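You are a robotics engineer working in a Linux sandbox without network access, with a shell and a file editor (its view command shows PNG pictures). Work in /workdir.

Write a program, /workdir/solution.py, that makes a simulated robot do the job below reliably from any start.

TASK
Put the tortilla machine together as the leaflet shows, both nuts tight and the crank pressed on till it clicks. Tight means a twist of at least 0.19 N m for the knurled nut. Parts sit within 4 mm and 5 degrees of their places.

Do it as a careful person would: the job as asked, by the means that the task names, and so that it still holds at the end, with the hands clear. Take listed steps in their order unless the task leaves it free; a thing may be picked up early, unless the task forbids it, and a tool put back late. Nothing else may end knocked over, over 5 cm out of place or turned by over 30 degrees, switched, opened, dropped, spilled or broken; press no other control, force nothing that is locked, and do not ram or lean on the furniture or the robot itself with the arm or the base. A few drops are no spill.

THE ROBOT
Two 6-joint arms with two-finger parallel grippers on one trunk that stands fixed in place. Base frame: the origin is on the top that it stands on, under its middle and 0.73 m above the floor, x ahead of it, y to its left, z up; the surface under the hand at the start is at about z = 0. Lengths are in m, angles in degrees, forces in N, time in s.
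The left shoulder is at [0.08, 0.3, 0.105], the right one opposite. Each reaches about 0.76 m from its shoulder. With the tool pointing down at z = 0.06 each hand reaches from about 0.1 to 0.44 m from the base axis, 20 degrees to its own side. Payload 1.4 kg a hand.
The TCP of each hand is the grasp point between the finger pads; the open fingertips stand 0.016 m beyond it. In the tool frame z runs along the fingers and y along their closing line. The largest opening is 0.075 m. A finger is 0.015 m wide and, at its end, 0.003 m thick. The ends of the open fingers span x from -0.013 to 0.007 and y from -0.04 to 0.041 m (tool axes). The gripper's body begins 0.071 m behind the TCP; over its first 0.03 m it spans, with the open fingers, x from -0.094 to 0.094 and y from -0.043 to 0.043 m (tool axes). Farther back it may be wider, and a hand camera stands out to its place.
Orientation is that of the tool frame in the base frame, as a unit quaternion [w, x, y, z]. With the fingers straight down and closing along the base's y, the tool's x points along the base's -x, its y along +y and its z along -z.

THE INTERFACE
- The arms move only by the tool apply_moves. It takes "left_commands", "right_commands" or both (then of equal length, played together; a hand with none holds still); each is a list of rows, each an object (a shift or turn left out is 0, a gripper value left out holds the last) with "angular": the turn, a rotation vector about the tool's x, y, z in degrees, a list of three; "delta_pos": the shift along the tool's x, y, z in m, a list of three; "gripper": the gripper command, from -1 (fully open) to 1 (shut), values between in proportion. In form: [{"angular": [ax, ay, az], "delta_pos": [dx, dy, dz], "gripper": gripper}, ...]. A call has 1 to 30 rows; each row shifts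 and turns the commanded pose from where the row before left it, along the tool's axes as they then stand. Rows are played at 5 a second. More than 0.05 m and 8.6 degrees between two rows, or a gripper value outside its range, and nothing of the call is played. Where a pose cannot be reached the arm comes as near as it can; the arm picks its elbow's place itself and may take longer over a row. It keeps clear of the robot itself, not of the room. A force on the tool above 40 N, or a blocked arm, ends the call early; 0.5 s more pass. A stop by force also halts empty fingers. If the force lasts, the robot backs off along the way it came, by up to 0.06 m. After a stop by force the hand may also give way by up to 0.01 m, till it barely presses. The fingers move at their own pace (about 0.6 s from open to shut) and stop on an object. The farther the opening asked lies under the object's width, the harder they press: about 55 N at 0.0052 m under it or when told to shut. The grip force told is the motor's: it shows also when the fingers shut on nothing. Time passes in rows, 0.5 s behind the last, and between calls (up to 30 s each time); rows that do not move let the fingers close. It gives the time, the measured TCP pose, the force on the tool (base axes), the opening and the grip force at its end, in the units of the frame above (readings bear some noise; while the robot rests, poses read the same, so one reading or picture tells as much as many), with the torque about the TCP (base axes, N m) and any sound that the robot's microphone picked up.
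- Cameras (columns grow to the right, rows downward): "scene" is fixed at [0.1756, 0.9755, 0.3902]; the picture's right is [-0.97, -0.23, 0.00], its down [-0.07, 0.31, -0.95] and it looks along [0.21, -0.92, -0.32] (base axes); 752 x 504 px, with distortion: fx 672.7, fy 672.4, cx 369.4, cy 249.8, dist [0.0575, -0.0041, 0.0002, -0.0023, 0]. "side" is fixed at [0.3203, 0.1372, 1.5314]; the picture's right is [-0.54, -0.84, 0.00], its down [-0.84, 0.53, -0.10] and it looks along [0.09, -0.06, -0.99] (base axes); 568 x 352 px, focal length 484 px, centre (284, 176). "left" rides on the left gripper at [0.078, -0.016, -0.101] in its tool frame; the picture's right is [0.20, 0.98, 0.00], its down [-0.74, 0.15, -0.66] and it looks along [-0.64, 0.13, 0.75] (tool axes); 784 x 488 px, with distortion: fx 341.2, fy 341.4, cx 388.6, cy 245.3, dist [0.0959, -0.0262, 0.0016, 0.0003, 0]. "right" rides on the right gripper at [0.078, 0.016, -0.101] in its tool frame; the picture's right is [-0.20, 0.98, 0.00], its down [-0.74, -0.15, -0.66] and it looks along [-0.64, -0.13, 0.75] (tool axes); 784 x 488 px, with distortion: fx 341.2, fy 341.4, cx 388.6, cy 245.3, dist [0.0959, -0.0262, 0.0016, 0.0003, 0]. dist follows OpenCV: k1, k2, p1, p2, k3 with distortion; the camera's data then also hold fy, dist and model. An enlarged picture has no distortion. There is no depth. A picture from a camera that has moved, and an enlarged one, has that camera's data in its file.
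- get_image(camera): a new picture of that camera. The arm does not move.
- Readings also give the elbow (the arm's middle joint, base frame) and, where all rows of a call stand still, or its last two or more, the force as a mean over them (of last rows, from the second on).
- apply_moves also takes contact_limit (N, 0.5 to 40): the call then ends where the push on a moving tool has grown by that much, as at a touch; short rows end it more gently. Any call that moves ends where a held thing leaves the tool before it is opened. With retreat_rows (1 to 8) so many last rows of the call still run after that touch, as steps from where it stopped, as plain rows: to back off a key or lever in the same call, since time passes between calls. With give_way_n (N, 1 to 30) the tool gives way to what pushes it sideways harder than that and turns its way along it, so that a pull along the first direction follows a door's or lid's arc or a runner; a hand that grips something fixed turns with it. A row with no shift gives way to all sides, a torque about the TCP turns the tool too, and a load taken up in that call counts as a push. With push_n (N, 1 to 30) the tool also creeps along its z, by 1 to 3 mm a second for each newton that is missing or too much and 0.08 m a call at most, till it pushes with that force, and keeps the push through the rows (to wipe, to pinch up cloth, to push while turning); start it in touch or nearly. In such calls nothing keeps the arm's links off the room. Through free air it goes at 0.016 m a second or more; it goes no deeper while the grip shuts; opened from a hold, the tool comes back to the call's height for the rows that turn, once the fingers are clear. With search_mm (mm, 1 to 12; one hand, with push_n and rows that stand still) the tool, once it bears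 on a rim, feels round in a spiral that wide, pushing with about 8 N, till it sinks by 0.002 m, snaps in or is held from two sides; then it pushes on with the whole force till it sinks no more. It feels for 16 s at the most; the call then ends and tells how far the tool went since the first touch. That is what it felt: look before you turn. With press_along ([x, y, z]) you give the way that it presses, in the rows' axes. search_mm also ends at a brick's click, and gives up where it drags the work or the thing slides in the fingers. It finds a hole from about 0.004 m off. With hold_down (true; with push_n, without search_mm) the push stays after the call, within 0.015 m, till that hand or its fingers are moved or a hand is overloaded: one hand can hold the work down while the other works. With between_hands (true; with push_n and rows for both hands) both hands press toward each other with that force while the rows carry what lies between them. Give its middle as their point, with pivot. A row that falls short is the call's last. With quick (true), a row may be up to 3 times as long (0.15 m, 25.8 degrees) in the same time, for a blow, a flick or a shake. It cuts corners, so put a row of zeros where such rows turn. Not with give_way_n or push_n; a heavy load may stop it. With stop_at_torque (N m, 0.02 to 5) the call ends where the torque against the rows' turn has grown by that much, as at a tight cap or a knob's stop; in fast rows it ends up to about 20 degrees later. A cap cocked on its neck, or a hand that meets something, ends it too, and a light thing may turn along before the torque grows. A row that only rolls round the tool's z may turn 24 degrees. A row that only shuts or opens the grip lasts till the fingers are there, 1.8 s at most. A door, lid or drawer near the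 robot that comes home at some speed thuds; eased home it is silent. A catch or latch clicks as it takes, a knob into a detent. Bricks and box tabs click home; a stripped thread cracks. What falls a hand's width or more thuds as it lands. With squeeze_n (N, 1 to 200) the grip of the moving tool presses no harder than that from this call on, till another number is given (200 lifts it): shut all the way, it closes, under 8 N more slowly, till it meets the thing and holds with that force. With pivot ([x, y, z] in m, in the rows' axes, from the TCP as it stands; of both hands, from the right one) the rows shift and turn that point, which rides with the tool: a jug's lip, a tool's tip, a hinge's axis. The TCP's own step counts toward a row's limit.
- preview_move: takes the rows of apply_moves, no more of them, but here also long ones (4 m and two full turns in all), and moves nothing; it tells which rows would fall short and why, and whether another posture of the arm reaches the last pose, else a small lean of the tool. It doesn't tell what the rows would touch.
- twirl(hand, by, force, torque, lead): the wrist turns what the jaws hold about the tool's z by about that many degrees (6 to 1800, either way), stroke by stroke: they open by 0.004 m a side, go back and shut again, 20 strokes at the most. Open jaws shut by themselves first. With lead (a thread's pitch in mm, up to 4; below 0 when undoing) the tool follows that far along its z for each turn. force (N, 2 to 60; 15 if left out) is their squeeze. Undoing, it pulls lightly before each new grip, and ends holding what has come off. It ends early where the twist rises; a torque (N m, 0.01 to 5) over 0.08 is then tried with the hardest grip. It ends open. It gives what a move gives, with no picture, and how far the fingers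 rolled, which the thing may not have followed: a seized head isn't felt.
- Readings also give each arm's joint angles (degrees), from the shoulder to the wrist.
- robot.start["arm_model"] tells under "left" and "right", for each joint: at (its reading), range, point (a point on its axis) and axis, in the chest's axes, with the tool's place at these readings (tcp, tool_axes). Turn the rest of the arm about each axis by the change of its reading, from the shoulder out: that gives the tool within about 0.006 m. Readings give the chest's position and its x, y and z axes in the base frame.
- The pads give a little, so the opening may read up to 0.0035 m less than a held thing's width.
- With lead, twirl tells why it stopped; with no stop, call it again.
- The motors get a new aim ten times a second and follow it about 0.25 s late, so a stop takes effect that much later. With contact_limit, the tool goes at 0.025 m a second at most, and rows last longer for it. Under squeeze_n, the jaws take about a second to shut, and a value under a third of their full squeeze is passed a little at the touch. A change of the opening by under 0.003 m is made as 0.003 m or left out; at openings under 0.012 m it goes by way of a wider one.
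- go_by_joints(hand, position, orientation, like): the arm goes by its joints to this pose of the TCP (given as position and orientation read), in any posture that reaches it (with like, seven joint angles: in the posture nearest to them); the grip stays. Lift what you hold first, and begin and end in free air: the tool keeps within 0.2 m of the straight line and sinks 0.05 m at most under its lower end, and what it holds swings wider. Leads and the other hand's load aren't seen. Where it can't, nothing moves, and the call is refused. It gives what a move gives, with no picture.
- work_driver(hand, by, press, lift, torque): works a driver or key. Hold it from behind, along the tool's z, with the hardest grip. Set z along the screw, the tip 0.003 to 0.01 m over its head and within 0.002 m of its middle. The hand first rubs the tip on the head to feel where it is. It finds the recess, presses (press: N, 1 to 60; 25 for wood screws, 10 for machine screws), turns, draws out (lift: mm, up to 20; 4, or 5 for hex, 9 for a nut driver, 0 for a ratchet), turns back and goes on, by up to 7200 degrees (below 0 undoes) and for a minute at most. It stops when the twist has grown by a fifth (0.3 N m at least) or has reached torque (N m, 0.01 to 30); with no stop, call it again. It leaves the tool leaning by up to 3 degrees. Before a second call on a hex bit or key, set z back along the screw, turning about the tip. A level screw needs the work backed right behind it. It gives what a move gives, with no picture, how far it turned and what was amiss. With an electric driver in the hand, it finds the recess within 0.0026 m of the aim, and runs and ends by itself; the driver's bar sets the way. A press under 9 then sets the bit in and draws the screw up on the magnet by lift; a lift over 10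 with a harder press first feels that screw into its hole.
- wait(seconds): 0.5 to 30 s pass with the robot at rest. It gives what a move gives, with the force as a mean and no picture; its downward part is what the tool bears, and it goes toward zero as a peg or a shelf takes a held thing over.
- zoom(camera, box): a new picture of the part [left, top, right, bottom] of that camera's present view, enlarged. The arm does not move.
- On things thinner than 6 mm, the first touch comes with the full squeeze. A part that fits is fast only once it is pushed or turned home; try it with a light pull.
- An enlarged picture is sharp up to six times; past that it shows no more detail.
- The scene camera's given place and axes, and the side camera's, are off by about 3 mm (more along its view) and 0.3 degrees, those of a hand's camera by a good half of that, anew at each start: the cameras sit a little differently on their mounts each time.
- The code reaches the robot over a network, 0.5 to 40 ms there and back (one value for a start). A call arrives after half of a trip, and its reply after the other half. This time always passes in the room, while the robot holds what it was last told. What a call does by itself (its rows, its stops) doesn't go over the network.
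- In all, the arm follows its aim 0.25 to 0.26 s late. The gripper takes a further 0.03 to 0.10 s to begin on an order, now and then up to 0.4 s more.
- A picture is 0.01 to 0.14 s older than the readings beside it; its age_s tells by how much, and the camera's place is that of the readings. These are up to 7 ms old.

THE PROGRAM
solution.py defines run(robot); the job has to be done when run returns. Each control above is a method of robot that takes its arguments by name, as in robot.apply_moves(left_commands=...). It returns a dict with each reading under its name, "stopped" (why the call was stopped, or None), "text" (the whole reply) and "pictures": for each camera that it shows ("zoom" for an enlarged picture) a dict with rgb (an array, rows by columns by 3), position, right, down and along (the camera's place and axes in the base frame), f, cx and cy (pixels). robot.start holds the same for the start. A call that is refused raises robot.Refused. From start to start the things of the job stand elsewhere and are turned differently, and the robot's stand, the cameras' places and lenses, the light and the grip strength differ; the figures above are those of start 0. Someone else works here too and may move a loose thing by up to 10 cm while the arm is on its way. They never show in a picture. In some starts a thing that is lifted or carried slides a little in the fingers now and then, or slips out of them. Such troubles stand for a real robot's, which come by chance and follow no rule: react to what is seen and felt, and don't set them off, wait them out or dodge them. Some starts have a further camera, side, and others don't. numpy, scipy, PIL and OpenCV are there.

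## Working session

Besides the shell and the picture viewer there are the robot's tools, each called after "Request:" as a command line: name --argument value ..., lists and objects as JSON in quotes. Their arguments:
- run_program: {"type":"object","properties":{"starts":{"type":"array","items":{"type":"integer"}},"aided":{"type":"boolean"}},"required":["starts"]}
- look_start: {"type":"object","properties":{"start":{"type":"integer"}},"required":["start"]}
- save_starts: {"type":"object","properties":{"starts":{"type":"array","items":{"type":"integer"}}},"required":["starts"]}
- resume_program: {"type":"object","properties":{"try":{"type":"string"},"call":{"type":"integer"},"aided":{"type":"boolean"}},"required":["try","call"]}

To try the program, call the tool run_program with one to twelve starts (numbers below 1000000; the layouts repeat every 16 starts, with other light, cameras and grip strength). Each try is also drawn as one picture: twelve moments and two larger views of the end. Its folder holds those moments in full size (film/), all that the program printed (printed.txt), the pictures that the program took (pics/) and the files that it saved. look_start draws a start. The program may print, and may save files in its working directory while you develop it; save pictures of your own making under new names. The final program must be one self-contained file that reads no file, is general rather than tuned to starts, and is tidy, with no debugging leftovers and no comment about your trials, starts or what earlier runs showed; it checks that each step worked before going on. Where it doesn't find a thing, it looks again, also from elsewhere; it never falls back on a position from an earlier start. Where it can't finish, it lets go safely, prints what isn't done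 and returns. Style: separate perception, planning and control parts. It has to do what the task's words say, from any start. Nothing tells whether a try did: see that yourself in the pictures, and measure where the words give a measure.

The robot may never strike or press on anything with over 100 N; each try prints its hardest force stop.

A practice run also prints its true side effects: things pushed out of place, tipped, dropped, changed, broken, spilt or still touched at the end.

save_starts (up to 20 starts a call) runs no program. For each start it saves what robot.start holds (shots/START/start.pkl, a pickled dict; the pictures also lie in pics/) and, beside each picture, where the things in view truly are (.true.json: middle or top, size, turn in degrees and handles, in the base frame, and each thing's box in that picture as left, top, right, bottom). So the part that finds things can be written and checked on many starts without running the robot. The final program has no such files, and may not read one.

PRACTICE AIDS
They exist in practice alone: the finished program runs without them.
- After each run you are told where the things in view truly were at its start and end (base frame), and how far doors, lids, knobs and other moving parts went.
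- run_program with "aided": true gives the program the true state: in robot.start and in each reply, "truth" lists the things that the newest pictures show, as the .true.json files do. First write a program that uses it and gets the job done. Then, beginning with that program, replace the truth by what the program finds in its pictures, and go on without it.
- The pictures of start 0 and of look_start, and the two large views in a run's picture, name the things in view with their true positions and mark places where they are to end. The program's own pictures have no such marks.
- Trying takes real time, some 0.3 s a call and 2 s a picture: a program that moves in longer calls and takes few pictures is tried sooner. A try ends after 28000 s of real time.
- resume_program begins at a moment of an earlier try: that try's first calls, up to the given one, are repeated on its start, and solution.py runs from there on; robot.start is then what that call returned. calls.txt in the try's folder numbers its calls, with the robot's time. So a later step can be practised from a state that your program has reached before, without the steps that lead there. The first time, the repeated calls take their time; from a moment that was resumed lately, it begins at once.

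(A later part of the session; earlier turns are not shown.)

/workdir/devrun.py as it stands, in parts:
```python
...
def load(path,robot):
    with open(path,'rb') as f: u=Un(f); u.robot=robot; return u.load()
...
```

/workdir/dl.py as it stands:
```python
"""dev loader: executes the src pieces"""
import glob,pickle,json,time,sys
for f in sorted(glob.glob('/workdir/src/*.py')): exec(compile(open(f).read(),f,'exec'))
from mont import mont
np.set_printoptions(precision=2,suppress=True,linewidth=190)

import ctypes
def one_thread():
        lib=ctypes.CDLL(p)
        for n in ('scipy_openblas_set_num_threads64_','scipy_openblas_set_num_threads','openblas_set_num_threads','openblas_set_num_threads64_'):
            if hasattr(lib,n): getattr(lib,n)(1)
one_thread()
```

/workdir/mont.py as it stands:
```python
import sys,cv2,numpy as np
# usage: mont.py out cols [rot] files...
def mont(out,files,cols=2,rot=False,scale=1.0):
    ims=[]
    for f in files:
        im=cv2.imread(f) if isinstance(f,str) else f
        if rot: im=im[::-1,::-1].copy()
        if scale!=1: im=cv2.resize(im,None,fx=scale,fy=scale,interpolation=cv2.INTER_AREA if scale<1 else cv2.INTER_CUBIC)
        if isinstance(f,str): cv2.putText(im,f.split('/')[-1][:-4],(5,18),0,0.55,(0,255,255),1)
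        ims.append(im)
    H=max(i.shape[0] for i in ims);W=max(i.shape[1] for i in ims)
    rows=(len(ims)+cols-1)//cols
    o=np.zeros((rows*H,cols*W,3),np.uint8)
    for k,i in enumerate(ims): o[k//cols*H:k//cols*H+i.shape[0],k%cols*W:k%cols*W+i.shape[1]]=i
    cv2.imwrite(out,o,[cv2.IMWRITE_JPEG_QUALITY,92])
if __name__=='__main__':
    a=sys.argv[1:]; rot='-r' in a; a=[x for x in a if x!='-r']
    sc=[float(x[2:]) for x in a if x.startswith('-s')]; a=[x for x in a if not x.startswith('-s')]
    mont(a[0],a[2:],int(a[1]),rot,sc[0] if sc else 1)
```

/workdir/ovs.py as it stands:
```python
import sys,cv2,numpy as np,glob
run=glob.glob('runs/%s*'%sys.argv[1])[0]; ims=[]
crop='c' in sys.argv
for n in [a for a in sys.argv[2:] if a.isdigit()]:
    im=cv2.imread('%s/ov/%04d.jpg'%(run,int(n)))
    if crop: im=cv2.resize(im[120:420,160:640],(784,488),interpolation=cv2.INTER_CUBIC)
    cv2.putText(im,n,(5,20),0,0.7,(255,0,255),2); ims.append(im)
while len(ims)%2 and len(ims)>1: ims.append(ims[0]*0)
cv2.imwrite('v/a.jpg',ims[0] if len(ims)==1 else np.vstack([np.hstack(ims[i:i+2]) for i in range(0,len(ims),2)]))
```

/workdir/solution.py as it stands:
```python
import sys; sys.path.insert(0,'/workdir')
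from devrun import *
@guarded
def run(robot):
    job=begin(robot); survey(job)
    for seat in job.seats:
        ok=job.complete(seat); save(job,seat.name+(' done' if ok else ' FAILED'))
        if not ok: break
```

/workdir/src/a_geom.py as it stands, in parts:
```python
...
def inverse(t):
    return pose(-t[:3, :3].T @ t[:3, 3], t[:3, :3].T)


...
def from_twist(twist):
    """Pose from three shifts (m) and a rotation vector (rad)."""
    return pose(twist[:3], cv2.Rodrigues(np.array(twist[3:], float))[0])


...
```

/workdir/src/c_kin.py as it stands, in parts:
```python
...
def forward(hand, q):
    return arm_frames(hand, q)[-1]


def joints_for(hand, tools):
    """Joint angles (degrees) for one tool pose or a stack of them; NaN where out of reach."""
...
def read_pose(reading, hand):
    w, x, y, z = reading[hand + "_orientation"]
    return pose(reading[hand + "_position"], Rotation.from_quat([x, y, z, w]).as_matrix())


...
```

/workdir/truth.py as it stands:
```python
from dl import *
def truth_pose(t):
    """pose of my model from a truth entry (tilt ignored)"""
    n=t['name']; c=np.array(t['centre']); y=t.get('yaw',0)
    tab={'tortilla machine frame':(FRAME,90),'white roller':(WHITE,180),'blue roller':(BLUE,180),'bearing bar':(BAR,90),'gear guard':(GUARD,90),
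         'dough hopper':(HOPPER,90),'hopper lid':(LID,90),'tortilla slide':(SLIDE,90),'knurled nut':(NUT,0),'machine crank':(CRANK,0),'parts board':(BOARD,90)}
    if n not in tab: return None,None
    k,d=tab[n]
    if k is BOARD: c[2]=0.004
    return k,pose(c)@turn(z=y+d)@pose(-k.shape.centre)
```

View /workdir/v/a.jpg

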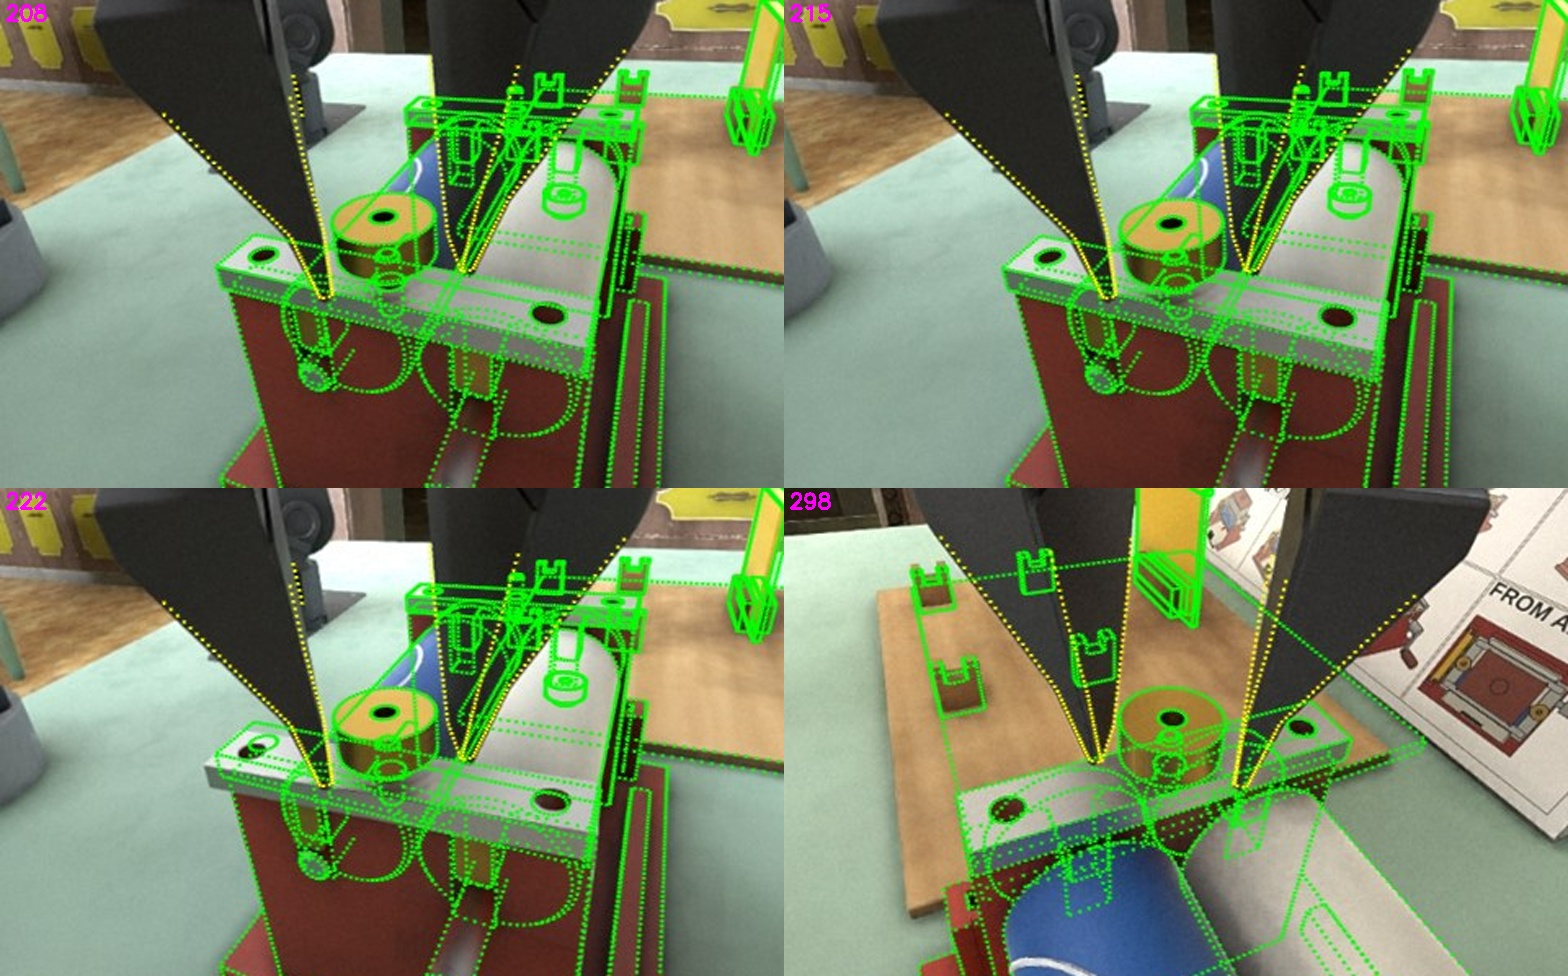

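```bash
cd /workdir && ls -l --time-style=full-iso runs/019_start8/st runs/019_start8/log.txt runs/019_start8/solution.py | awk '{print $7,$9}' && python ovs.py 019 328 347 358 368
```

```text
08:15:43.852179065 runs/019_start8/log.txt
07:26:57.542481697 runs/019_start8/solution.py
 
 
 
07:34:33.017692848 126.pkl
07:35:39.255966250 155.pkl
07:44:50.337292349 241.pkl
07:52:12.960008163 307.pkl
07:28:57.841452932 34.pkl
07:53:54.190410173 342.pkl
07:31:01.121155748 60.pkl
08:15:43.852179065 683.pkl
07:32:58.514329794 94.pkl
```

View /workdir/v/a.jpg

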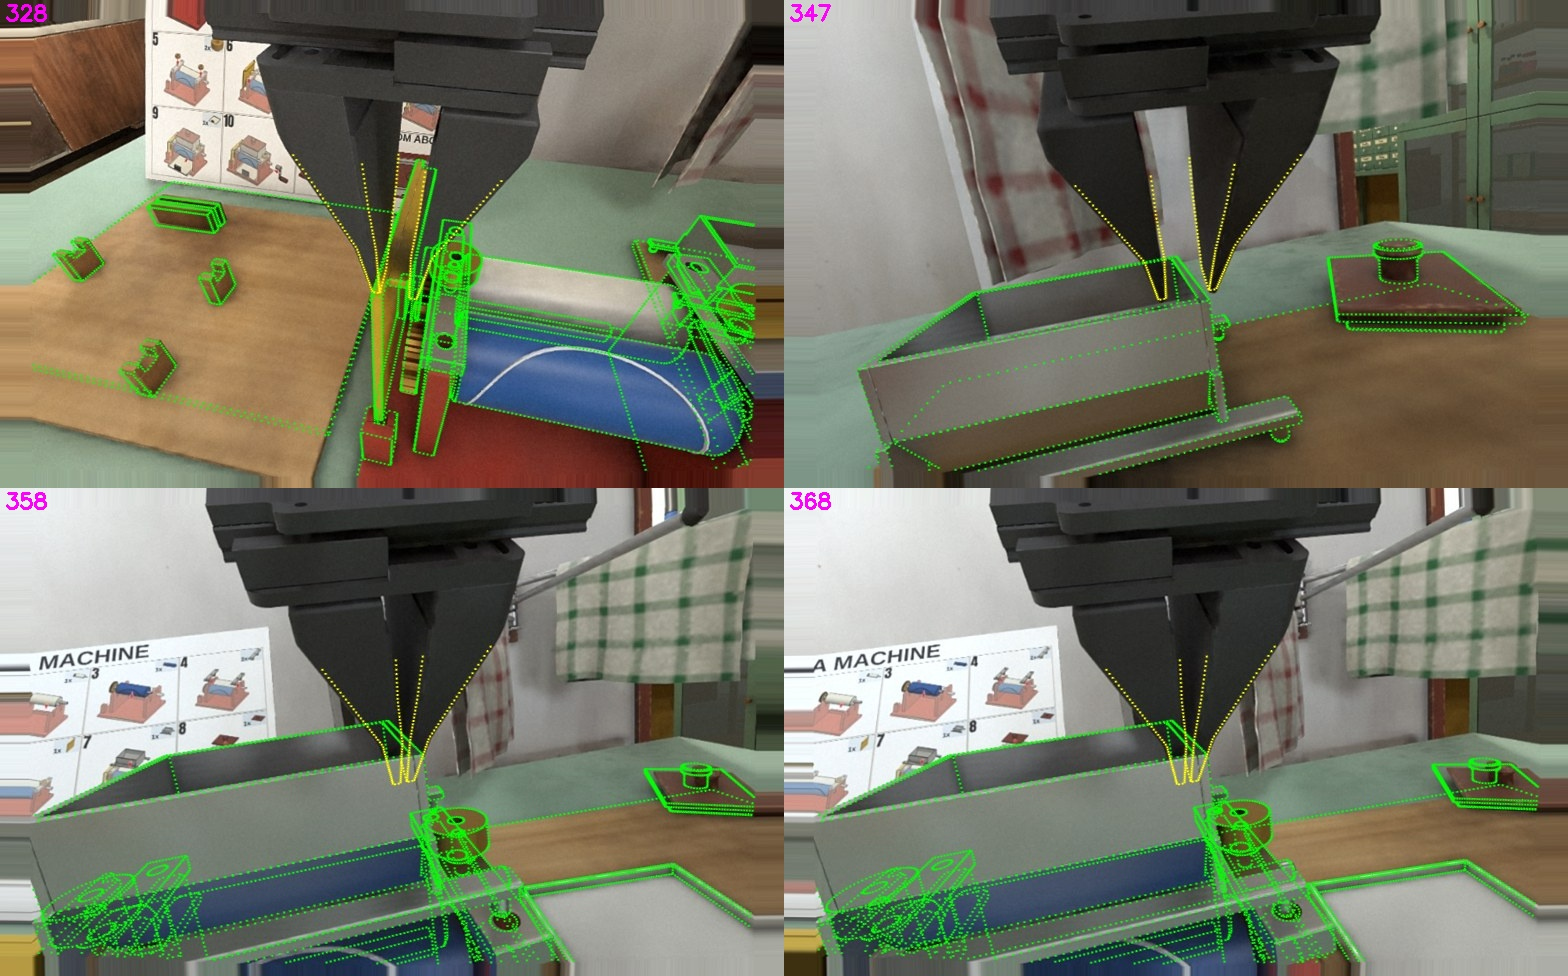

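```bash
cd /workdir
cat > t17.py <<'E'
import pickle,numpy as np,sys,glob
from dl import *
from truth import *
# integrate commanded pose from rows, compare with readings in joint space
rows_out=[]
for run in ['016_start0','019_start8']:
    s=int(run.split('start')[1]); st=pickle.load(open(f'shots/{s}/start.pkl','rb'))
    aim={h:read_pose(st,h) for h in HANDS}
    try: f=open(f'runs/{run}/moves.pkl','rb')
    except: continue
    while True:
        try: n,k,rep,held=pickle.load(f)
        except EOFError: break
        for h in HANDS:
            for r in k.get(h+'_commands',[]):
                aim[h]=aim[h]@from_twist(np.r_[r.get('delta_pos',[0,0,0]),np.radians(r.get('angular',[0,0,0]))])
            if h+'_commands' in k:
                q=joints_for(h,read_pose(rep,h)); d=q-joints_for(h,aim[h])
                rows_out.append((run,n,h,held,q,d,len(k[h+'_commands']),rep[h+'_contact_force']))
pickle.dump(rows_out,open('v/defl.pkl','wb'))
for r in rows_out:
    if r[0].startswith('019') and (r[1]<100 or 305<r[1]<362): print(r[1],r[2][0],r[3],r[6],np.round(r[5],2),r[7])
E
python t17.py | awk 'NR>14' | cut -c1-120
```

```text
27 r [] 7 [ 0.07 -0.28  0.39 -0.08  0.25 -0.05] [-1.9, 0.3, -1.1]
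29 r [] 8 [ 0.04 -0.2   0.02  0.24  0.02  0.12] [0.3, 0.5, 0.7]
31 r [] 9 [ 0.14  0.39 -0.39 -0.1   0.05  0.34] [1.2, -2.3, 0.0]
33 r [] 6 [ 0.34 -0.17  0.52 -0.01  0.18  0.16] [-2.9, 1.0, -4.9]
35 l [] 28 [-0.01 -0.18 -0.29  0.27  0.29  0.55] [0.0, 0.2, 0.4]
37 l [] 4 [-0.04 -0.5  -0.14  0.34 -0.1   0.26] [0.3, 0.9, 1.2]
39 l [] 7 [ 0.15 -0.18  0.14  0.11  0.05 -0.03] [-2.3, 0.2, -0.2]
40 l [] 5 [-0.2  -0.44 -0.07  0.07 -0.33 -0.33] [0.4, -0.2, 0.8]
41 l [] 2 [-0.24 -0.29 -0.17  0.26 -0.21 -0.4 ] [-1.2, 0.9, 1.2]
42 l ['white roller'] 6 [-0.11  1.18  0.86  0.46 -0.22 -0.23] [-1.4, 0.4, -4.3]
44 l ['white roller'] 25 [-0.14  0.62  0.41  0.65 -0.58 -0.03] [-2.3, 2.7, -5.6]
46 l ['white roller'] 3 [ 0.08  0.95  0.55  0.56 -0.34  0.02] [3.2, -4.0, 0.1]
47 l ['white roller'] 7 [ 0.03  0.96  0.51  0.54 -0.43  0.32] [0.5, -0.7, -2.6]
49 l ['white roller'] 2 [ 0.19  0.81  0.1   1.   -0.29 -0.06] [0.8, -0.7, -2.2]
50 l ['white roller'] 2 [ 0.1   0.71  0.48  0.57 -0.28  0.09] [1.3, -1.6, -1.3]
51 l ['white roller'] 2 [ 0.21  0.67  0.32  0.7  -0.14  0.19] [-1.2, 0.5, -2.4]
52 l ['white roller'] 2 [ 0.26  0.5   0.55  0.42 -0.13  0.24] [0.6, -1.0, -1.5]
53 l ['white roller'] 2 [ 0.23  0.5   0.38  0.56 -0.13  0.22] [-1.2, 0.4, -1.7]
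54 l ['white roller'] 2 [ 0.13  0.57  0.45  0.54 -0.27  0.13] [-3.6, 3.8, -4.2]
55 l ['white roller'] 2 [ 0.22  0.51  0.42  0.62 -0.14  0.13] [-0.3, 0.1, -1.2]
56 l ['white roller'] 2 [-0.04  0.74  0.74  0.6  -0.68  0.28] [-0.9, 1.4, -3.5]
58 l [] 2 [ 0.05  0.76  0.25  0.6  -0.31  0.39] [-0.6, -0.4, -0.9]
59 l [] 5 [-0.05  0.38  0.07 -0.04 -0.4   0.08] [4.3, -3.1, 1.1]
61 l [] 24 [ 0.92 -0.13 -0.55  0.55  0.6   1.07] [2.3, -0.4, 2.1]
63 l [] 3 [ 0.14 -0.18 -0.21  0.28  0.06  0.31] [-1.9, -2.8, -3.5]
65 l [] 3 [ 0.21  0.35 -0.54  0.54  0.27 -0.12] [1.4, -0.1, 0.9]
67 l [] 4 [-0.01 -0.71 -0.23  0.7   0.05  0.06] [-0.5, -1.5, 2.3]
69 l [] 7 [ 0.51 -0.08 -0.13  0.2   0.5   0.55] [-0.5, -0.3, 0.3]
70 l [] 4 [ 0.25 -0.18 -0.53  0.76  0.07  0.42] [-0.5, -0.5, 0.1]
71 l [] 7 [ 0.29  0.03 -0.23  0.21  0.28  0.36] [0.3, -0.1, 0.1]
72 l [] 2 [ 0.19 -0.1  -0.11  0.16  0.08  0.16] [-0.5, -0.8, 1.8]
73 l ['blue roller'] 6 [0.51 0.12 1.33 2.28 0.36 0.6 ] [-0.3, 0.5, -4.6]
75 l ['blue roller'] 30 [ 0.2   1.04  0.12  0.56 -2.05  0.13] [-0.7, 6.3, -6.6]
76 l ['blue roller'] 3 [ 0.29  0.82  0.29  0.92 -2.17  0.57] [-0.4, 4.8, -5.4]
78 l ['blue roller'] 3 [ 0.32  1.19  0.09  0.82 -1.51  0.67] [1.3, -4.9, -1.4]
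79 l ['blue roller'] 7 [ 0.03  1.1   0.19  0.69 -1.82  0.6 ] [0.0, -0.9, -3.0]
80 l ['blue roller'] 7 [-0.03  0.96  0.43  0.52 -1.83  0.22] [-0.1, -0.2, -2.3]
82 l ['blue roller'] 2 [-0.14  0.85  0.1   0.86 -2.05  0.42] [-0.8, 2.6, -3.3]
83 l ['blue roller'] 2 [-0.2   0.87 -0.57  1.23 -1.98  0.36] [0.4, -4.4, -1.6]
84 l ['blue roller'] 2 [-0.06  0.82 -0.49  1.33 -2.1   0.39] [-0.4, 1.1, -2.8]
85 l ['blue roller'] 2 [ 0.04  0.69 -0.2   1.12 -2.04  0.47] [-0.4, 0.1, -1.2]
86 l ['blue roller'] 2 [ 0.02  0.63 -0.33  1.3  -2.05  0.45] [0.1, 0.6, -1.1]
87 l ['blue roller'] 2 [-0.08  0.53 -0.41  1.48 -2.05  0.54] [0.4, -3.8, -1.1]
88 l ['blue roller'] 12 [-0.11  0.71  0.28  0.84 -2.12  0.39] [-0.5, 2.2, -2.3]
89 l ['blue roller'] 1 [-0.1   0.82  0.38  0.6  -2.11  0.4 ] [-0.2, 0.1, -2.1]
90 l ['blue roller'] 2 [ 0.15  1.09  0.23  0.77 -1.68  0.9 ] [-0.2, 0.8, -2.9]
92 l [] 2 [ 0.17  0.5   0.38  0.68 -2.35  0.44] [-1.3, -0.4, -2.2]
93 l [] 5 [-0.13  0.62 -0.21  0.28 -0.33  0.01] [1.8, -0.8, -1.4]
95 l [] 20 [ 0.32 -0.34 -0.15  0.1   0.4  -0.04] [2.0, -1.1, 0.9]
97 l [] 3 [-0.02  0.49 -0.4  -0.08 -0.08  0.03] [1.6, -0.6, 0.2]
99 l [] 4 [ 0.21 -0.58  0.06  0.02 -0.26  0.33] [-0.9, -0.7, 1.5]
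306 l [] 2 [-0.08 -0.19  0.45 -0.23 -0.11  0.3 ] [2.7, -2.8, 1.9]
307 l [] 5 [-0.53 -0.    0.79 -0.52 -0.47 -0.35] [-2.4, 2.2, -2.7]
308 l [] 18 [-0.06 -0.44  0.86 -0.17  0.02 -0.29] [1.0, -0.6, 1.4]
310 l [] 3 [-0.26  0.39  0.35 -0.12 -0.22  0.08] [4.4, 1.0, 3.7]
312 l [] 4 [-0.02 -0.84  1.85 -1.19 -0.23  0.12] [-0.7, -1.1, 0.4]
314 l [] 7 [-0.06 -0.2   1.18 -0.78 -0.17  0.13] [1.0, 0.0, 0.6]
315 l [] 4 [ 0.08 -0.57  0.81 -0.55 -0.02  0.45] [1.3, -0.4, 1.0]
316 l [] 7 [-0.09 -0.03  0.9  -0.65 -0.24  0.07] [-0.1, -0.6, 0.0]
317 l [] 2 [-0.11 -0.04  0.9  -0.57 -0.31 -0.11] [-1.9, 0.8, 0.3]
318 l ['gear guard'] 6 [-0.25  0.75  0.65 -0.25 -0.61 -0.21] [0.1, 0.2, -2.0]
320 l ['gear guard'] 24 [-0.33  0.53  0.11 -0.08 -0.21  0.46] [0.6, -0.6, -1.6]
322 l ['gear guard'] 2 [ 0.04  0.45  0.09  0.24 -0.25  0.09] [4.2, -3.0, 2.9]
323 l ['gear guard'] 7 [-0.03  0.01  0.73 -0.5  -0.43 -0.11] [0.8, -0.3, 1.3]
324 l ['gear guard'] 7 [ 0.05 -0.09  0.61 -0.22 -0.29  0.11] [-0.4, 0.1, -0.6]
326 l ['gear guard'] 7 [-0.22  0.05  0.51 -0.04 -0.35  0.02] [-1.1, 0.0, -1.3]
327 l ['gear guard'] 7 [-0.1  -0.01  0.65 -0.25 -0.28  0.08] [0.9, 0.1, -0.9]
329 l ['gear guard'] 2 [-0.03  0.17  0.41 -0.04 -0.02  0.27] [-0.7, -0.2, 0.0]
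330 l ['gear guard'] 2 [-0.24  0.19  0.46 -0.04 -0.14  0.06] [4.3, -3.0, 2.2]
331 l ['gear guard'] 2 [-0.22  0.35  0.29  0.13 -0.11  0.1 ] [1.1, -0.6, 0.7]
332 l ['gear guard'] 2 [-0.15  0.14  0.51 -0.04 -0.14  0.04] [1.3, -0.8, 0.9]
333 l ['gear guard'] 2 [-0.17  0.23  0.08  0.31 -0.14  0.14] [0.3, -1.2, 0.1]
334 l ['gear guard'] 2 [-0.13  0.25 -0.01  0.37 -0.14  0.06] [1.8, -1.0, 0.1]
335 l ['gear guard'] 2 [-0.12  0.24 -0.1   0.48 -0.13  0.19] [-0.3, -0.8, -0.9]
336 l ['gear guard'] 2 [-0.12  0.33 -0.11  0.39 -0.14  0.19] [1.5, -0.3, 0.6]
337 l ['gear guard'] 2 [-0.    0.2   0.14  0.23 -0.12  0.31] [1.0, -0.2, -0.1]
338 l ['gear guard'] 2 [-0.13  0.04  0.51 -0.18 -0.34  0.02] [1.3, 0.8, -1.3]
340 l [] 2 [-0.27  0.06  0.44  0.23 -0.04  0.  ] [1.2, -0.9, -0.7]
341 l [] 5 [-0.21 -0.14  1.03 -0.53 -0.42 -0.12] [-1.2, 2.2, -2.3]
343 l [] 14 [-0.14  0.06  0.86 -0.26  0.19 -0.27] [0.5, -0.3, -2.1]
344 r [] 14 [-0.24 -0.42  0.42 -0.22 -0.42 -0.33] [1.7, -0.1, 0.3]
346 r [] 4 [ 0.08 -0.47  0.56 -0.04  0.04 -0.1 ] [-2.1, -0.3, 0.4]
348 r [] 7 [ 0.03 -0.1   0.22 -0.   -0.14 -0.25] [0.8, 0.3, 0.4]
349 r [] 5 [ 0.33 -0.34  0.35  0.22  0.41  0.24] [2.2, -0.3, 1.3]
350 r [] 2 [ 0.37 -0.41  0.51  0.03  0.46  0.25] [-1.1, -0.5, 0.2]
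351 r ['hopper'] 6 [0.28 0.77 1.16 0.72 0.49 0.21] [-0.3, 0.2, -3.1]
353 r ['hopper'] 16 [ 0.06 -0.08  1.33  0.4  -0.54 -0.49] [-0.1, -2.0, -1.7]
355 r ['hopper'] 2 [ 0.34  0.9   0.55  1.2  -0.17 -0.2 ] [0.7, 1.2, -0.7]
356 r ['hopper'] 7 [ 0.16  0.66  0.75  0.97 -0.4  -0.25] [-0.8, 0.6, -2.2]
357 r ['hopper'] 7 [ 0.31  0.59  0.77  0.82 -0.16 -0.06] [0.3, 0.2, -2.2]
359 r ['hopper'] 7 [ 0.32  0.41  1.24  0.46 -0.1  -0.08] [-0.9, -2.2, -3.8]
360 r ['hopper'] 7 [ 0.29  0.45  1.01  0.75 -0.07 -0.09] [0.2, 0.0, -1.3]
```

```bash
cd /workdir && cat > t18.py <<'E'
import pickle,numpy as np
from dl import *
R=pickle.load(open('v/defl.pkl','rb'))
for kind,pt in (('white roller',(0,0,0.004)),('blue roller',(0,0,0.004)),('hopper',None),('gear guard',(0,0,0.05)),('bearing bar',(0,0,0.01))):
  for run in ('016','019'):
    X=[];Y=[];F=[]
    for r,n,h,held,q,d,k,f in R:
        if held==[kind] and r.startswith(run) and k>=3 and np.isfinite(d).all():
            p=np.r_[pt,1] if pt else np.r_[inverse(from_twist(np.r_[np.array([5.7,49.5,47.7])*1e-3,np.radians([169.1,0,-61.6])]))@[0,0,0.028,1]]
            lev=np.array([-((forward(h,q+0.01*e)@p)[2]-(forward(h,q)@p)[2])/np.radians(0.01) for e in np.eye(6)])
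            X.append(lev);Y.append(d);F.append(f[2])
    if X:
        X=np.array(X);Y=np.array(Y); print(kind,run,len(X),'lever',X.mean(0).round(2),'d',Y.mean(0).round(2),'slope',((X*Y).sum(0)/(X*X).sum(0)).round(1)[1:],'F',np.mean(F).round(1))
E
python t18.py
```

```text
white roller 019 4 lever [ 0.    0.35  0.28  0.03 -0.03  0.01] d [-0.03  0.93  0.58  0.55 -0.39  0.02] slope [ 2.6  2.1 16.6 11.4  4. ] F -3.1
blue roller 019 7 lever [ 0.    0.3   0.28  0.04 -0.1   0.03] d [ 0.17  0.85  0.39  0.95 -1.59  0.45] slope [ 2.9  1.5 18.9 17.1 17.7] F -3.7
hopper 019 148 lever [ 0.    0.23  0.34  0.1  -0.08 -0.04] d [ 0.3   0.39  0.53  0.31 -0.29 -0.17] slope [1.5 1.6 3.4 3.2 4.4] F -0.9
gear guard 019 6 lever [ 0.    0.29  0.25 -0.   -0.    0.  ] d [-0.15  0.21  0.54 -0.22 -0.36  0.06] slope [ 0.8  2.2 62.  79.7 52.7] F -0.8
bearing bar 019 10 lever [ 0.    0.37  0.29  0.04 -0.03  0.  ] d [-0.01  0.22  0.15  0.16 -0.09  0.03] slope [ 0.6  0.5  3.6  3.1 19.2] F -1.1/workdir/t18.py:13: RuntimeWarning: invalid value encountered in divide
  X=np.array(X);Y=np.array(Y); print(kind,run,len(X),'lever',X.mean(0).round(2),'d',Y.mean(0).round(2),'slope',((X*Y).sum(0)/(X*X).sum(0)).round(1)[1:],'F',np.mean(F).round(1))
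```

```bash
cd /workdir && cat src/a_geom.py | sed -n 1,110p && grep -n "^def \|^class \|    def " src/d_vision.py && cat dl.py
```

```text
"""Assembles the tortilla machine.

The arms' readings are some millimetres and degrees off, so every grasp and every
fit is steered by the hand cameras: solid models of the parts and of the frame are
matched to the edges in the pictures, and the hand is moved by what is left over.
"""
import functools
import itertools

import cv2
import numpy as np
from scipy.sparse.csgraph import dijkstra
from scipy.spatial import ConvexHull
from scipy.spatial.transform import Rotation

cv2.setNumThreads(1)

MM = 0.001
HANDS = ("left", "right")
EX, EY, EZ = np.eye(3)


# =============================================================================
# Geometry: poses and solids
# =============================================================================

def unit(v):
    v = np.asarray(v, float)
    return v / (np.linalg.norm(v, axis=-1, keepdims=True) + 1e-12)


def pose(position=(0, 0, 0), rotation=None):
    out = np.eye(4)
    out[:3, 3] = position
    if rotation is not None:
        out[:3, :3] = rotation
    return out


def shift(x=0.0, y=0.0, z=0.0):
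    return pose((x, y, z))


def turn(x=0.0, y=0.0, z=0.0):
    """The pose that turns by a rotation vector given in degrees."""
    return pose(rotation=cv2.Rodrigues(np.radians([x, y, z]))[0])


def inverse(t):
    return pose(-t[:3, :3].T @ t[:3, 3], t[:3, :3].T)


def carry(t, points):
    return np.asarray(points) @ t[:3, :3].T + t[:3, 3]


def from_twist(twist):
    """Pose from three shifts (m) and a rotation vector (rad)."""
    return pose(twist[:3], cv2.Rodrigues(np.array(twist[3:], float))[0])


def to_twist(t):
    return np.r_[t[:3, 3], Rotation.from_matrix(t[:3, :3]).as_rotvec()]


def gap(a, b):
    """Distance (m) and angle (degrees) between two poses."""
    twist = to_twist(inverse(a) @ b)
    return np.linalg.norm(twist[:3]), np.degrees(np.linalg.norm(twist[3:]))


def blend(a, b, share):
    out = a @ from_twist(np.r_[0, 0, 0, to_twist(inverse(a) @ b)[3:] * share])
    out[:3, 3] = a[:3, 3] + share * (b[:3, 3] - a[:3, 3])
    return out


def heading(t):
    return np.degrees(np.arctan2(t[1, 0], t[0, 0]))


def spread(*sigmas):
    """Covariance of a twist from three lengths (mm) and three angles (degrees)."""
    return np.diag(np.r_[np.array(sigmas[:3]) * MM, np.radians(sigmas[3:])] ** 2)


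def adjoint(t):
    """Maps a twist in the axes of t to the same motion in the outer axes."""
    rot, (x, y, z) = t[:3, :3], t[:3, 3]
    out = np.zeros((6, 6))
    out[:3, :3] = out[3:, 3:] = rot
    out[:3, 3:] = np.array([[0, -z, y], [z, 0, -x], [-y, x, 0]]) @ rot
    return out


class Solid:
    """A convex solid, given by its corners in millimetres."""

    def __init__(self, corners, tone=None, outline=True):
        self.corners = np.asarray(corners, float) * MM
        self.tone = tone
        self.outline = outline
        hull = ConvexHull(self.corners)
        _, first, face = np.unique(np.round(hull.equations * [1, 1, 1, 10], 4) + 0.0, axis=0,
                                   return_index=True, return_inverse=True)
        self.planes = hull.equations[first]
        self.triangles, self.normals = self.corners[hull.simplices], hull.equations[:, :3]
        self.volume = hull.volume
        self.edges = [(*np.delete(hull.simplices[i], k), face[i], face[j])
                      for i, near in enumerate(hull.neighbors) for k, j in enumerate(near)
14:def ramp(values, start, end):
18:class View:
23:    def __init__(self, picture, cast=(1, 1, 1)):
38:    def pixels(self, points):
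41:    def cells(self, points):
47:    def tone(self, name):
67:    def slope(self):
70:    def edge_map(self, reach):
86:    def free_of(self, covers):
98:def facing_edges(shape, eye):
104:def facing_spots(shape, eye):
111:def in_sight(view, shape, place, points, covers):
122:class Edges:
125:    def __init__(self, view, shape, place, covers, reach):
152:    def best_twist(self, start, cov):
168:    def pair(self, twist, blur, aside=0.0):
177:class Match:
180:    def __init__(self, place, knowledge=np.zeros((6, 6))):
186:    def merit(self):
190:def match(view, shape, guess, cov, covers=()):
225:def sketch(shape, bearing, rise, edge_count=56, spot_count=16):
238:def scan(view, camera, kind, rest, area, free, count=3):
282:def seen_mean(values):
288:def alike(kind, a, b, leeway=1.0):
"""dev loader: executes the src pieces"""
import glob,pickle,json,time,sys
for f in sorted(glob.glob('/workdir/src/*.py')): exec(compile(open(f).read(),f,'exec'))
from mont import mont
np.set_printoptions(precision=2,suppress=True,linewidth=190)

import ctypes
def one_thread():
        lib=ctypes.CDLL(p)
        for n in ('scipy_openblas_set_num_threads64_','scipy_openblas_set_num_threads','openblas_set_num_threads','openblas_set_num_threads64_'):
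            if hasattr(lib,n): getattr(lib,n)(1)
one_thread()
```

```bash
cd /workdir && cat src/d_vision.py
```

```text
# =============================================================================
# Perception: matching a model to one picture
# =============================================================================

DICE = np.random.default_rng(0)

# Hue (degrees in Lab), its spread, and the range of saturation of each coloured tone.
TONES = {"red": (36, 9, 0.68, 2.0), "brown": (44, 12, 0.3, 0.62), "blue": (279, 18, 0.32, 2.0),
         "yellow": (87, 8, 0.6, 2.0), "brass": (78, 16, 0.5, 2.0), "wood": (72, 8, 0.27, 0.48)}


def ramp(values, start, end):
    return np.clip((values - start) / (end - start), 0, 1)


class View:
    """A picture without distortion, and what is read from it."""

    WAYS = 8

    def __init__(self, picture, cast=(1, 1, 1)):
        rgb = picture["rgb"]
        self.height, self.width = rgb.shape[:2]
        self.focus = np.array([picture["f"], picture.get("fy", picture["f"])])
        self.middle = np.array([picture["cx"], picture["cy"]]) - 0.5
        lens = np.array([[self.focus[0], 0, self.middle[0]], [0, self.focus[1], self.middle[1]], [0, 0, 1]])
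        us, vs = cv2.initUndistortRectifyMap(lens, np.array(picture.get("dist", np.zeros(5)), float), None, lens,
                                             (self.width, self.height), cv2.CV_32FC1)
        self.valid = (us > 3) & (us < self.width - 4) & (vs > 3) & (vs < self.height - 4)
        self.valid[:3] = self.valid[-3:] = self.valid[:, :3] = self.valid[:, -3:] = False
        self.rgb = cv2.remap(rgb, us, vs, cv2.INTER_CUBIC, borderMode=cv2.BORDER_REPLICATE)
        balanced = self.rgb.astype(np.float32) / np.float32(255 * np.asarray(cast))
        self.lab = cv2.GaussianBlur(cv2.cvtColor(balanced.clip(0, 1), cv2.COLOR_RGB2Lab), (0, 0), 0.7)
        self.maps = {}

    def pixels(self, points):
        return points[..., :2] / np.maximum(points[..., 2:], 1e-3) * self.focus + self.middle

    def cells(self, points):
        """Row and column of points in the camera's axes; points outside fall on the border."""
        uv = self.pixels(points) + 0.5
        return (np.clip(uv[..., 1], 0, self.height - 1).astype(np.intp),
                np.clip(uv[..., 0], 0, self.width - 1).astype(np.intp))

    def tone(self, name):
        """How well each pixel fits a tone, from 0 to 1."""
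        if name not in self.maps:
            light, a, b = cv2.split(cv2.GaussianBlur(self.lab, (0, 0), 0.8))
            saturation = np.hypot(a, b) / (light + 16)
            hue = np.degrees(np.arctan2(b, a))
            if name in TONES:
                middle, width, low, high = TONES[name]
                off = np.abs((hue - middle + 180) % 360 - 180)
                fits = (ramp(off, 2 * width, width) * ramp(saturation, low - 0.1, low)
                        * ramp(saturation, high + 0.1, high))
            else:
                green = ramp(-a / (light + 16), 0.05, 0.1)
                grey = ramp(saturation, 0.33, 0.22) * (1 - green)
                fits = {"white": grey * ramp(light, 25, 40), "steel": grey * ramp(light, 12, 22),
                        "black": ramp(light, 40, 28)}[name]
            self.maps[name] = fits.astype(np.float32)
        return self.maps[name]

    def slope(self):
        return np.hypot(*(cv2.Sobel(self.lab[..., 0], cv2.CV_32F, *order, scale=1 / 8) for order in ((1, 0), (0, 1))))

    def edge_map(self, reach):
        """For each way an edge can run, whether one runs that way within reach pixels."""
        if reach not in self.maps:
            dx, dy = (cv2.Sobel(self.lab, cv2.CV_32F, *order, scale=1 / 8) for order in ((1, 0), (0, 1)))
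            xx, yy, xy = (cv2.GaussianBlur(np.sum(m, axis=2), (0, 0), 1.2) for m in (dx * dx, dy * dy, dx * dy))
            power = np.hypot(xx - yy, 2 * xy)
            way = np.arctan2(2 * xy, xx - yy) + np.pi
            layers = []
            for k in range(self.WAYS):
                layer = power / (power + 3) * ramp(np.cos(way - 2 * np.pi * k / self.WAYS), 0.55, 0.9)
                layer = cv2.dilate(layer.astype(np.float32), np.ones((reach | 1, reach | 1), np.uint8))
                layers.append(cv2.GaussianBlur(layer, (0, 0), reach / 3))
            layers = np.array(layers)
            self.maps[reach] = layers - 0.7 * layers.mean(axis=0)
        return self.maps[reach]

    def free_of(self, covers):
        """The pixels that none of the shapes, given with their poses before the camera, covers."""
        mask = np.zeros((self.height, self.width), np.uint8)
        for shape, place in covers:
            for solid in shape.solids:
                corners = carry(place, solid.corners)
                if corners[:, 2].max() > 0.01:
                    corners[:, 2] = np.maximum(corners[:, 2], 0.005)
                    cv2.fillConvexPoly(mask, cv2.convexHull(np.round(self.pixels(corners)).astype(np.int32)), 1)
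        return self.valid & (cv2.dilate(mask, np.ones((5, 5), np.uint8)) == 0)


def facing_edges(shape, eye):
    rays = eye - shape.points
    first, second = np.sum(rays * shape.normal1, axis=1) > 0, np.sum(rays * shape.normal2, axis=1) > 0
    return np.flatnonzero(np.where(shape.sharp, first | second, first ^ second))


def facing_spots(shape, eye):
    """Spots of a known tone that face the eye; polished steel shows its tone on top alone."""
    facing = np.sum(unit(eye - shape.spots) * shape.spot_normals, axis=1) > 0.2
    mirror = (shape.spot_tones == "steel") & (shape.spot_normals[:, 2] < 0.5)
    return np.flatnonzero(facing & ~mirror & (shape.spot_tones != ""))


def in_sight(view, shape, place, points, covers):
    """Which of the shape's points the picture shows."""
    seen = carry(place, points)
    shown = (seen[:, 2] > 0.02) & view.valid[view.cells(seen)]
    shown[shown] = ~shape.hides(inverse(place)[:3, 3], points[shown])
    for other, where, grow in covers:
        back = inverse(where)
        shown[shown] = ~other.hides(back[:3, 3], carry(back, seen[shown]), grow)
    return shown


class Edges:
    """The model's visible edges at one pose, and the picture's contrast across each."""

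    def __init__(self, view, shape, place, covers, reach):
        chosen = facing_edges(shape, inverse(place)[:3, 3])
        seen = carry(place, shape.points[chosen])
        step = view.pixels(seen + shape.length[chosen, None] * shape.along[chosen] @ place[:3, :3].T) - view.pixels(seen)
        size = np.minimum(np.linalg.norm(step, axis=1), 12)
        keep = np.diff(np.floor(np.r_[0, np.cumsum(size)] / 3)) > 0
        keep[keep] = in_sight(view, shape, place, shape.points[chosen[keep]], covers)
        chosen, seen, along = chosen[keep], seen[keep], unit(step[keep])
        self.reach, self.size, self.pixels = reach, np.maximum(size[keep], 3), view.pixels(seen)
        across = np.c_[-along[:, 1], along[:, 0]]
        rate = np.c_[across, -np.sum(across * seen[:, :2], axis=1) / seen[:, 2]] * view.focus[0] / seen[:, 2:]
        rate = rate @ place[:3, :3]
        self.rates = np.c_[rate, np.cross(shape.points[chosen], rate)]
        if len(chosen):
            line = self.pixels[:, None] + np.arange(-reach - 1, reach + 2)[None, :, None] * across[:, None]
            strips = [cv2.remap(view.lab, (line + aside * along[:, None]).astype(np.float32), None, cv2.INTER_LINEAR,
                                borderMode=cv2.BORDER_REPLICATE) for aside in (-1.5, 0, 1.5)]
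            profile = sum(strips) / 3
            contrast = np.linalg.norm(profile[:, 2:] - profile[:, :-2], axis=2) / 2
            lengthwise = np.linalg.norm(strips[2] - strips[0], axis=2)[:, 1:-1] / 3
            self.contrast = contrast * ramp(lengthwise / (contrast + 0.5), 0.6, 0.25)
            before, here, after = contrast[:, :-2], contrast[:, 1:-1], contrast[:, 2:]
            peak = (here > before) & (here >= after) & (here > 0.8)
            self.offsets = (np.arange(1 - reach, reach)
                            + peak * 0.5 * (before - after) / np.minimum(before - 2 * here + after, -1e-6))
            self.strength = peak * np.minimum(self.contrast[:, 1:-1] / 3, 1.5) ** 1.5

    def best_twist(self, start, cov):
        """Tries twists at random, ever nearer to the best, for the one that lies on most contrast."""
        some = np.arange(0, len(self.rates), max(1, len(self.rates) // 250))
        merit = np.minimum(self.contrast[some] / 3, 1)
        merit -= merit.mean(axis=1, keepdims=True)
        best = start
        for k in range(6):
            soft = cv2.GaussianBlur(merit, (0, 1), max(0.7, self.reach / 10 * 0.7 ** k), sigmaY=0.01)
            soft[:, [0, -1]] = 0
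            twists = best + DICE.normal(size=(1200, 6)) @ np.linalg.cholesky(cov + 1e-14 * np.eye(6)).T
            twists[0] = best
            cells = np.clip(twists @ self.rates[some].T + self.reach + 0.5, 0, 2 * self.reach).astype(np.intp)
            order = np.argsort(-soft[np.arange(len(some)), cells].mean(axis=1))[:40]
            best, cov = twists[order[0]], 0.8 * np.cov(twists[order].T) + 0.05 * cov
        return best

    def pair(self, twist, blur, aside=0.0):
        """The offset of the picture's edge that goes with each sample, and the trust in it."""
        pull = self.strength * np.exp(-0.5 * ((self.offsets - (self.rates @ twist + aside)[:, None]) / blur) ** 2)
        total = pull.sum(axis=1)
        nearest = self.offsets[np.arange(len(pull)), pull.argmax(axis=1)]
        offsets = nearest if blur < 1.6 else (pull * self.offsets).sum(axis=1) / (total + 1e-9)
        return offsets, total / (total + 0.15)


class Match:
    """A fitted pose before the camera, what the edges tell about it, and how well they fit."""

    def __init__(self, place, knowledge=np.zeros((6, 6))):
        self.place, self.knowledge, self.pull = place, knowledge, np.zeros(6)
        self.support = self.tint = self.clutter = self.length = 0.0
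        self.taken = False

    @property
    def merit(self):
        return self.support * ramp(self.tint, -0.1, 0.75) * ramp(self.clutter, 1.5, 0.1) * ramp(self.length, 10, 50)


def match(view, shape, guess, cov, covers=()):
    """Fits the shape's edges to the picture, from a guess with the given covariance."""
    prior, place, reach = np.linalg.inv(cov), guess, None
    edges = Edges(view, shape, place, covers, 2)
    if len(edges.size) < 8:
        return Match(guess)
    widest = int(np.clip(2.8 * np.sqrt(np.mean(np.sum(edges.rates @ cov * edges.rates, axis=1))), 6, 56))
    for reach in sorted({widest, max(widest // 2, 5), max(widest // 4, 5), 4}, reverse=True) + [4]:
        edges = Edges(view, shape, place, covers, reach)
        if len(edges.size) < 8:
            return Match(guess)
        rates, moved, twist = edges.rates, to_twist(inverse(guess) @ place), np.zeros(6)
        if reach > 7:
            twist = edges.best_twist(twist, np.linalg.inv(prior + rates.T @ rates / len(rates) / (reach / 3.5) ** 2))
        for blur in np.geomspace(max(reach / 7, 1.3), max(reach / 12, 0.8), 5):
            offsets, trust = edges.pair(twist, blur)
            weights = trust * edges.size / 8 / blur ** 2
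            knowledge = rates.T @ (rates * weights[:, None])
            twist = np.linalg.solve(knowledge + prior, rates.T @ (weights * offsets) - prior @ moved)
        place = place @ from_twist(twist)
    found = Match(place)
    found.knowledge, found.pull = knowledge, rates.T @ (weights * (offsets - rates @ twist))
    found.support = np.average(edges.pair(twist, 0.7)[1], weights=edges.size)
    found.length = edges.size.sum()
    spots = facing_spots(shape, inverse(place)[:3, 3])
    spots = spots[in_sight(view, shape, place, shape.spots[spots], covers)]
    rows, columns = view.cells(carry(place, shape.spots[spots]))
    fits = [view.tone(name)[row, column] for name, row, column in zip(shape.spot_tones[spots], rows, columns)]
    found.tint = np.mean(fits) if len(fits) > 3 else 0.6
    inner = np.linalg.norm(np.c_[columns, rows][:, None] - edges.pixels, axis=2).min(axis=1, initial=99) > 3.5
    found.clutter = np.sum(ramp(view.slope[rows, columns][inner], 2, 4)) / (inner.sum() + 3)
    return found


@functools.lru_cache(maxsize=None)
def sketch(shape, bearing, rise, edge_count=56, spot_count=16):
    """A few edge samples and spots that show when the shape is seen from that direction."""
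    bearing, rise = np.radians([bearing, rise])
    eye = shape.centre + 0.3 * np.array([np.cos(bearing) * np.cos(rise), np.sin(bearing) * np.cos(rise), np.sin(rise)])
    edges, spots = facing_edges(shape, eye), facing_spots(shape, eye)
    edges, spots = edges[~shape.hides(eye, shape.points[edges])], spots[~shape.hides(eye, shape.spots[spots])]
    if not len(spots):
        spots = np.flatnonzero(shape.spot_tones != "")
    lengths = np.cumsum(shape.length[edges])
    return (edges[np.searchsorted(lengths, (np.arange(edge_count) + 0.5) / edge_count * lengths[-1])],
            spots[np.arange(spot_count) * len(spots) // spot_count])


def scan(view, camera, kind, rest, area, free, count=3):
    """The likeliest places on the table for a part lying that way, by its tones and edges."""
    shape, back = kind.shape, inverse(camera)
    step = float(np.clip(shape.radius / 13, 2.5 * MM, 10 * MM))
    grid = np.stack(np.meshgrid(*(np.arange(*ends, step) for ends in area), [4 * MM]), axis=-1).reshape(-1, 3)
    names, counts = np.unique(shape.spot_tones[shape.spot_tones != ""], return_counts=True)
    tones = np.array([np.where(free, view.tone(name), np.nan) for name in names])
    tone_of = np.searchsorted(names, shape.spot_tones).clip(0, len(names) - 1)
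    middles = carry(back, grid + carry(rest, shape.centre))
    near = max(3, int(0.8 * shape.radius * view.focus[0] / 0.3)) | 1
    hint = cv2.blur(np.nan_to_num(tones[counts.argmax()]), (near, near))[view.cells(middles)]
    inside = np.all(np.abs(view.pixels(middles) - view.middle) < view.middle + near / 2, axis=1)
    grid = grid[inside & (hint > 0.04) & (middles[:, 2] > 0.04) & (np.linalg.norm(middles, axis=1) < 0.52)]
    edges = np.where(free, view.edge_map(max(3, int(1.3 * step * view.focus[0] / 0.3))), np.nan)
    round_one = kind.axis is not None and abs(rest[2, kind.axis]) > 0.99
    sweep = 360 / len(kind.same) if abs(rest[2, 2]) > 0.99 else 360
    found = []
    for yaw in [0] if round_one else np.linspace(0, sweep, int(np.radians(sweep) * shape.radius / step / 1.7), False):
        way = turn(z=yaw) @ rest
        rays = unit((camera[:3, 3] - grid - carry(way, shape.centre)) @ way[:3, :3])
        codes = (np.round(np.degrees(np.arctan2(rays[:, 1], rays[:, 0])) / 15) * 100
                 + np.round(np.degrees(np.arcsin(rays[:, 2])) / 15) + 50).astype(int)
        codes, which = np.unique(codes, return_inverse=True)
        if not len(codes):
            continue
        sketches = [sketch(shape, code // 100 * 15, (code % 100 - 50) * 15) for code in codes]
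        origins, before = (grid @ back[:3, :3].T).astype(np.float32), back @ way
        spots = np.array([s[1] for s in sketches])[which]
        tint = seen_mean(tones[(tone_of[spots], *view.cells(carry(before, shape.spots)[spots] + origins[:, None]))])
        good = np.flatnonzero(tint > 0.4)
        samples = np.array([s[0] for s in sketches])[which[good]]
        seen = carry(before, shape.points)[samples] + origins[good, None]
        along = (shape.along @ before[:3, :3].T)[samples]
        run = along[..., :2] - seen[..., :2] * along[..., 2:] / seen[..., 2:]
        ways = np.round(np.arctan2(run[..., 1], run[..., 0]) / np.pi * View.WAYS).astype(np.intp) % View.WAYS
        scores = seen_mean(edges[(ways, *view.cells(seen))]) * ramp(tint[good], 0.1, 0.8)
        found += [(scores[k], pose(grid[good[k]]) @ way) for k in np.argsort(-scores)[:60]]
    best = []
    for score, place in sorted(found, key=lambda entry: -entry[0]):
        if score > 0.12 and len(best) < count and not any(alike(kind, place, other) for _, other in best):
            best.append((score, place))
    return best


def seen_mean(values):
    """The mean of each row over the samples in sight; rows that are largely hidden count less."""
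    shown = np.isfinite(values).sum(axis=1)
    return np.nansum(values, axis=1) / np.maximum(shown, 0.6 * values.shape[1])


def alike(kind, a, b, leeway=1.0):
    apart = np.linalg.norm(carry(a, kind.shape.centre) - carry(b, kind.shape.centre))
    return (apart < leeway * (0.2 * kind.shape.radius + 5 * MM)
            and gap(nearest_twin(kind, a, b), b)[1] < 20 * leeway)
```

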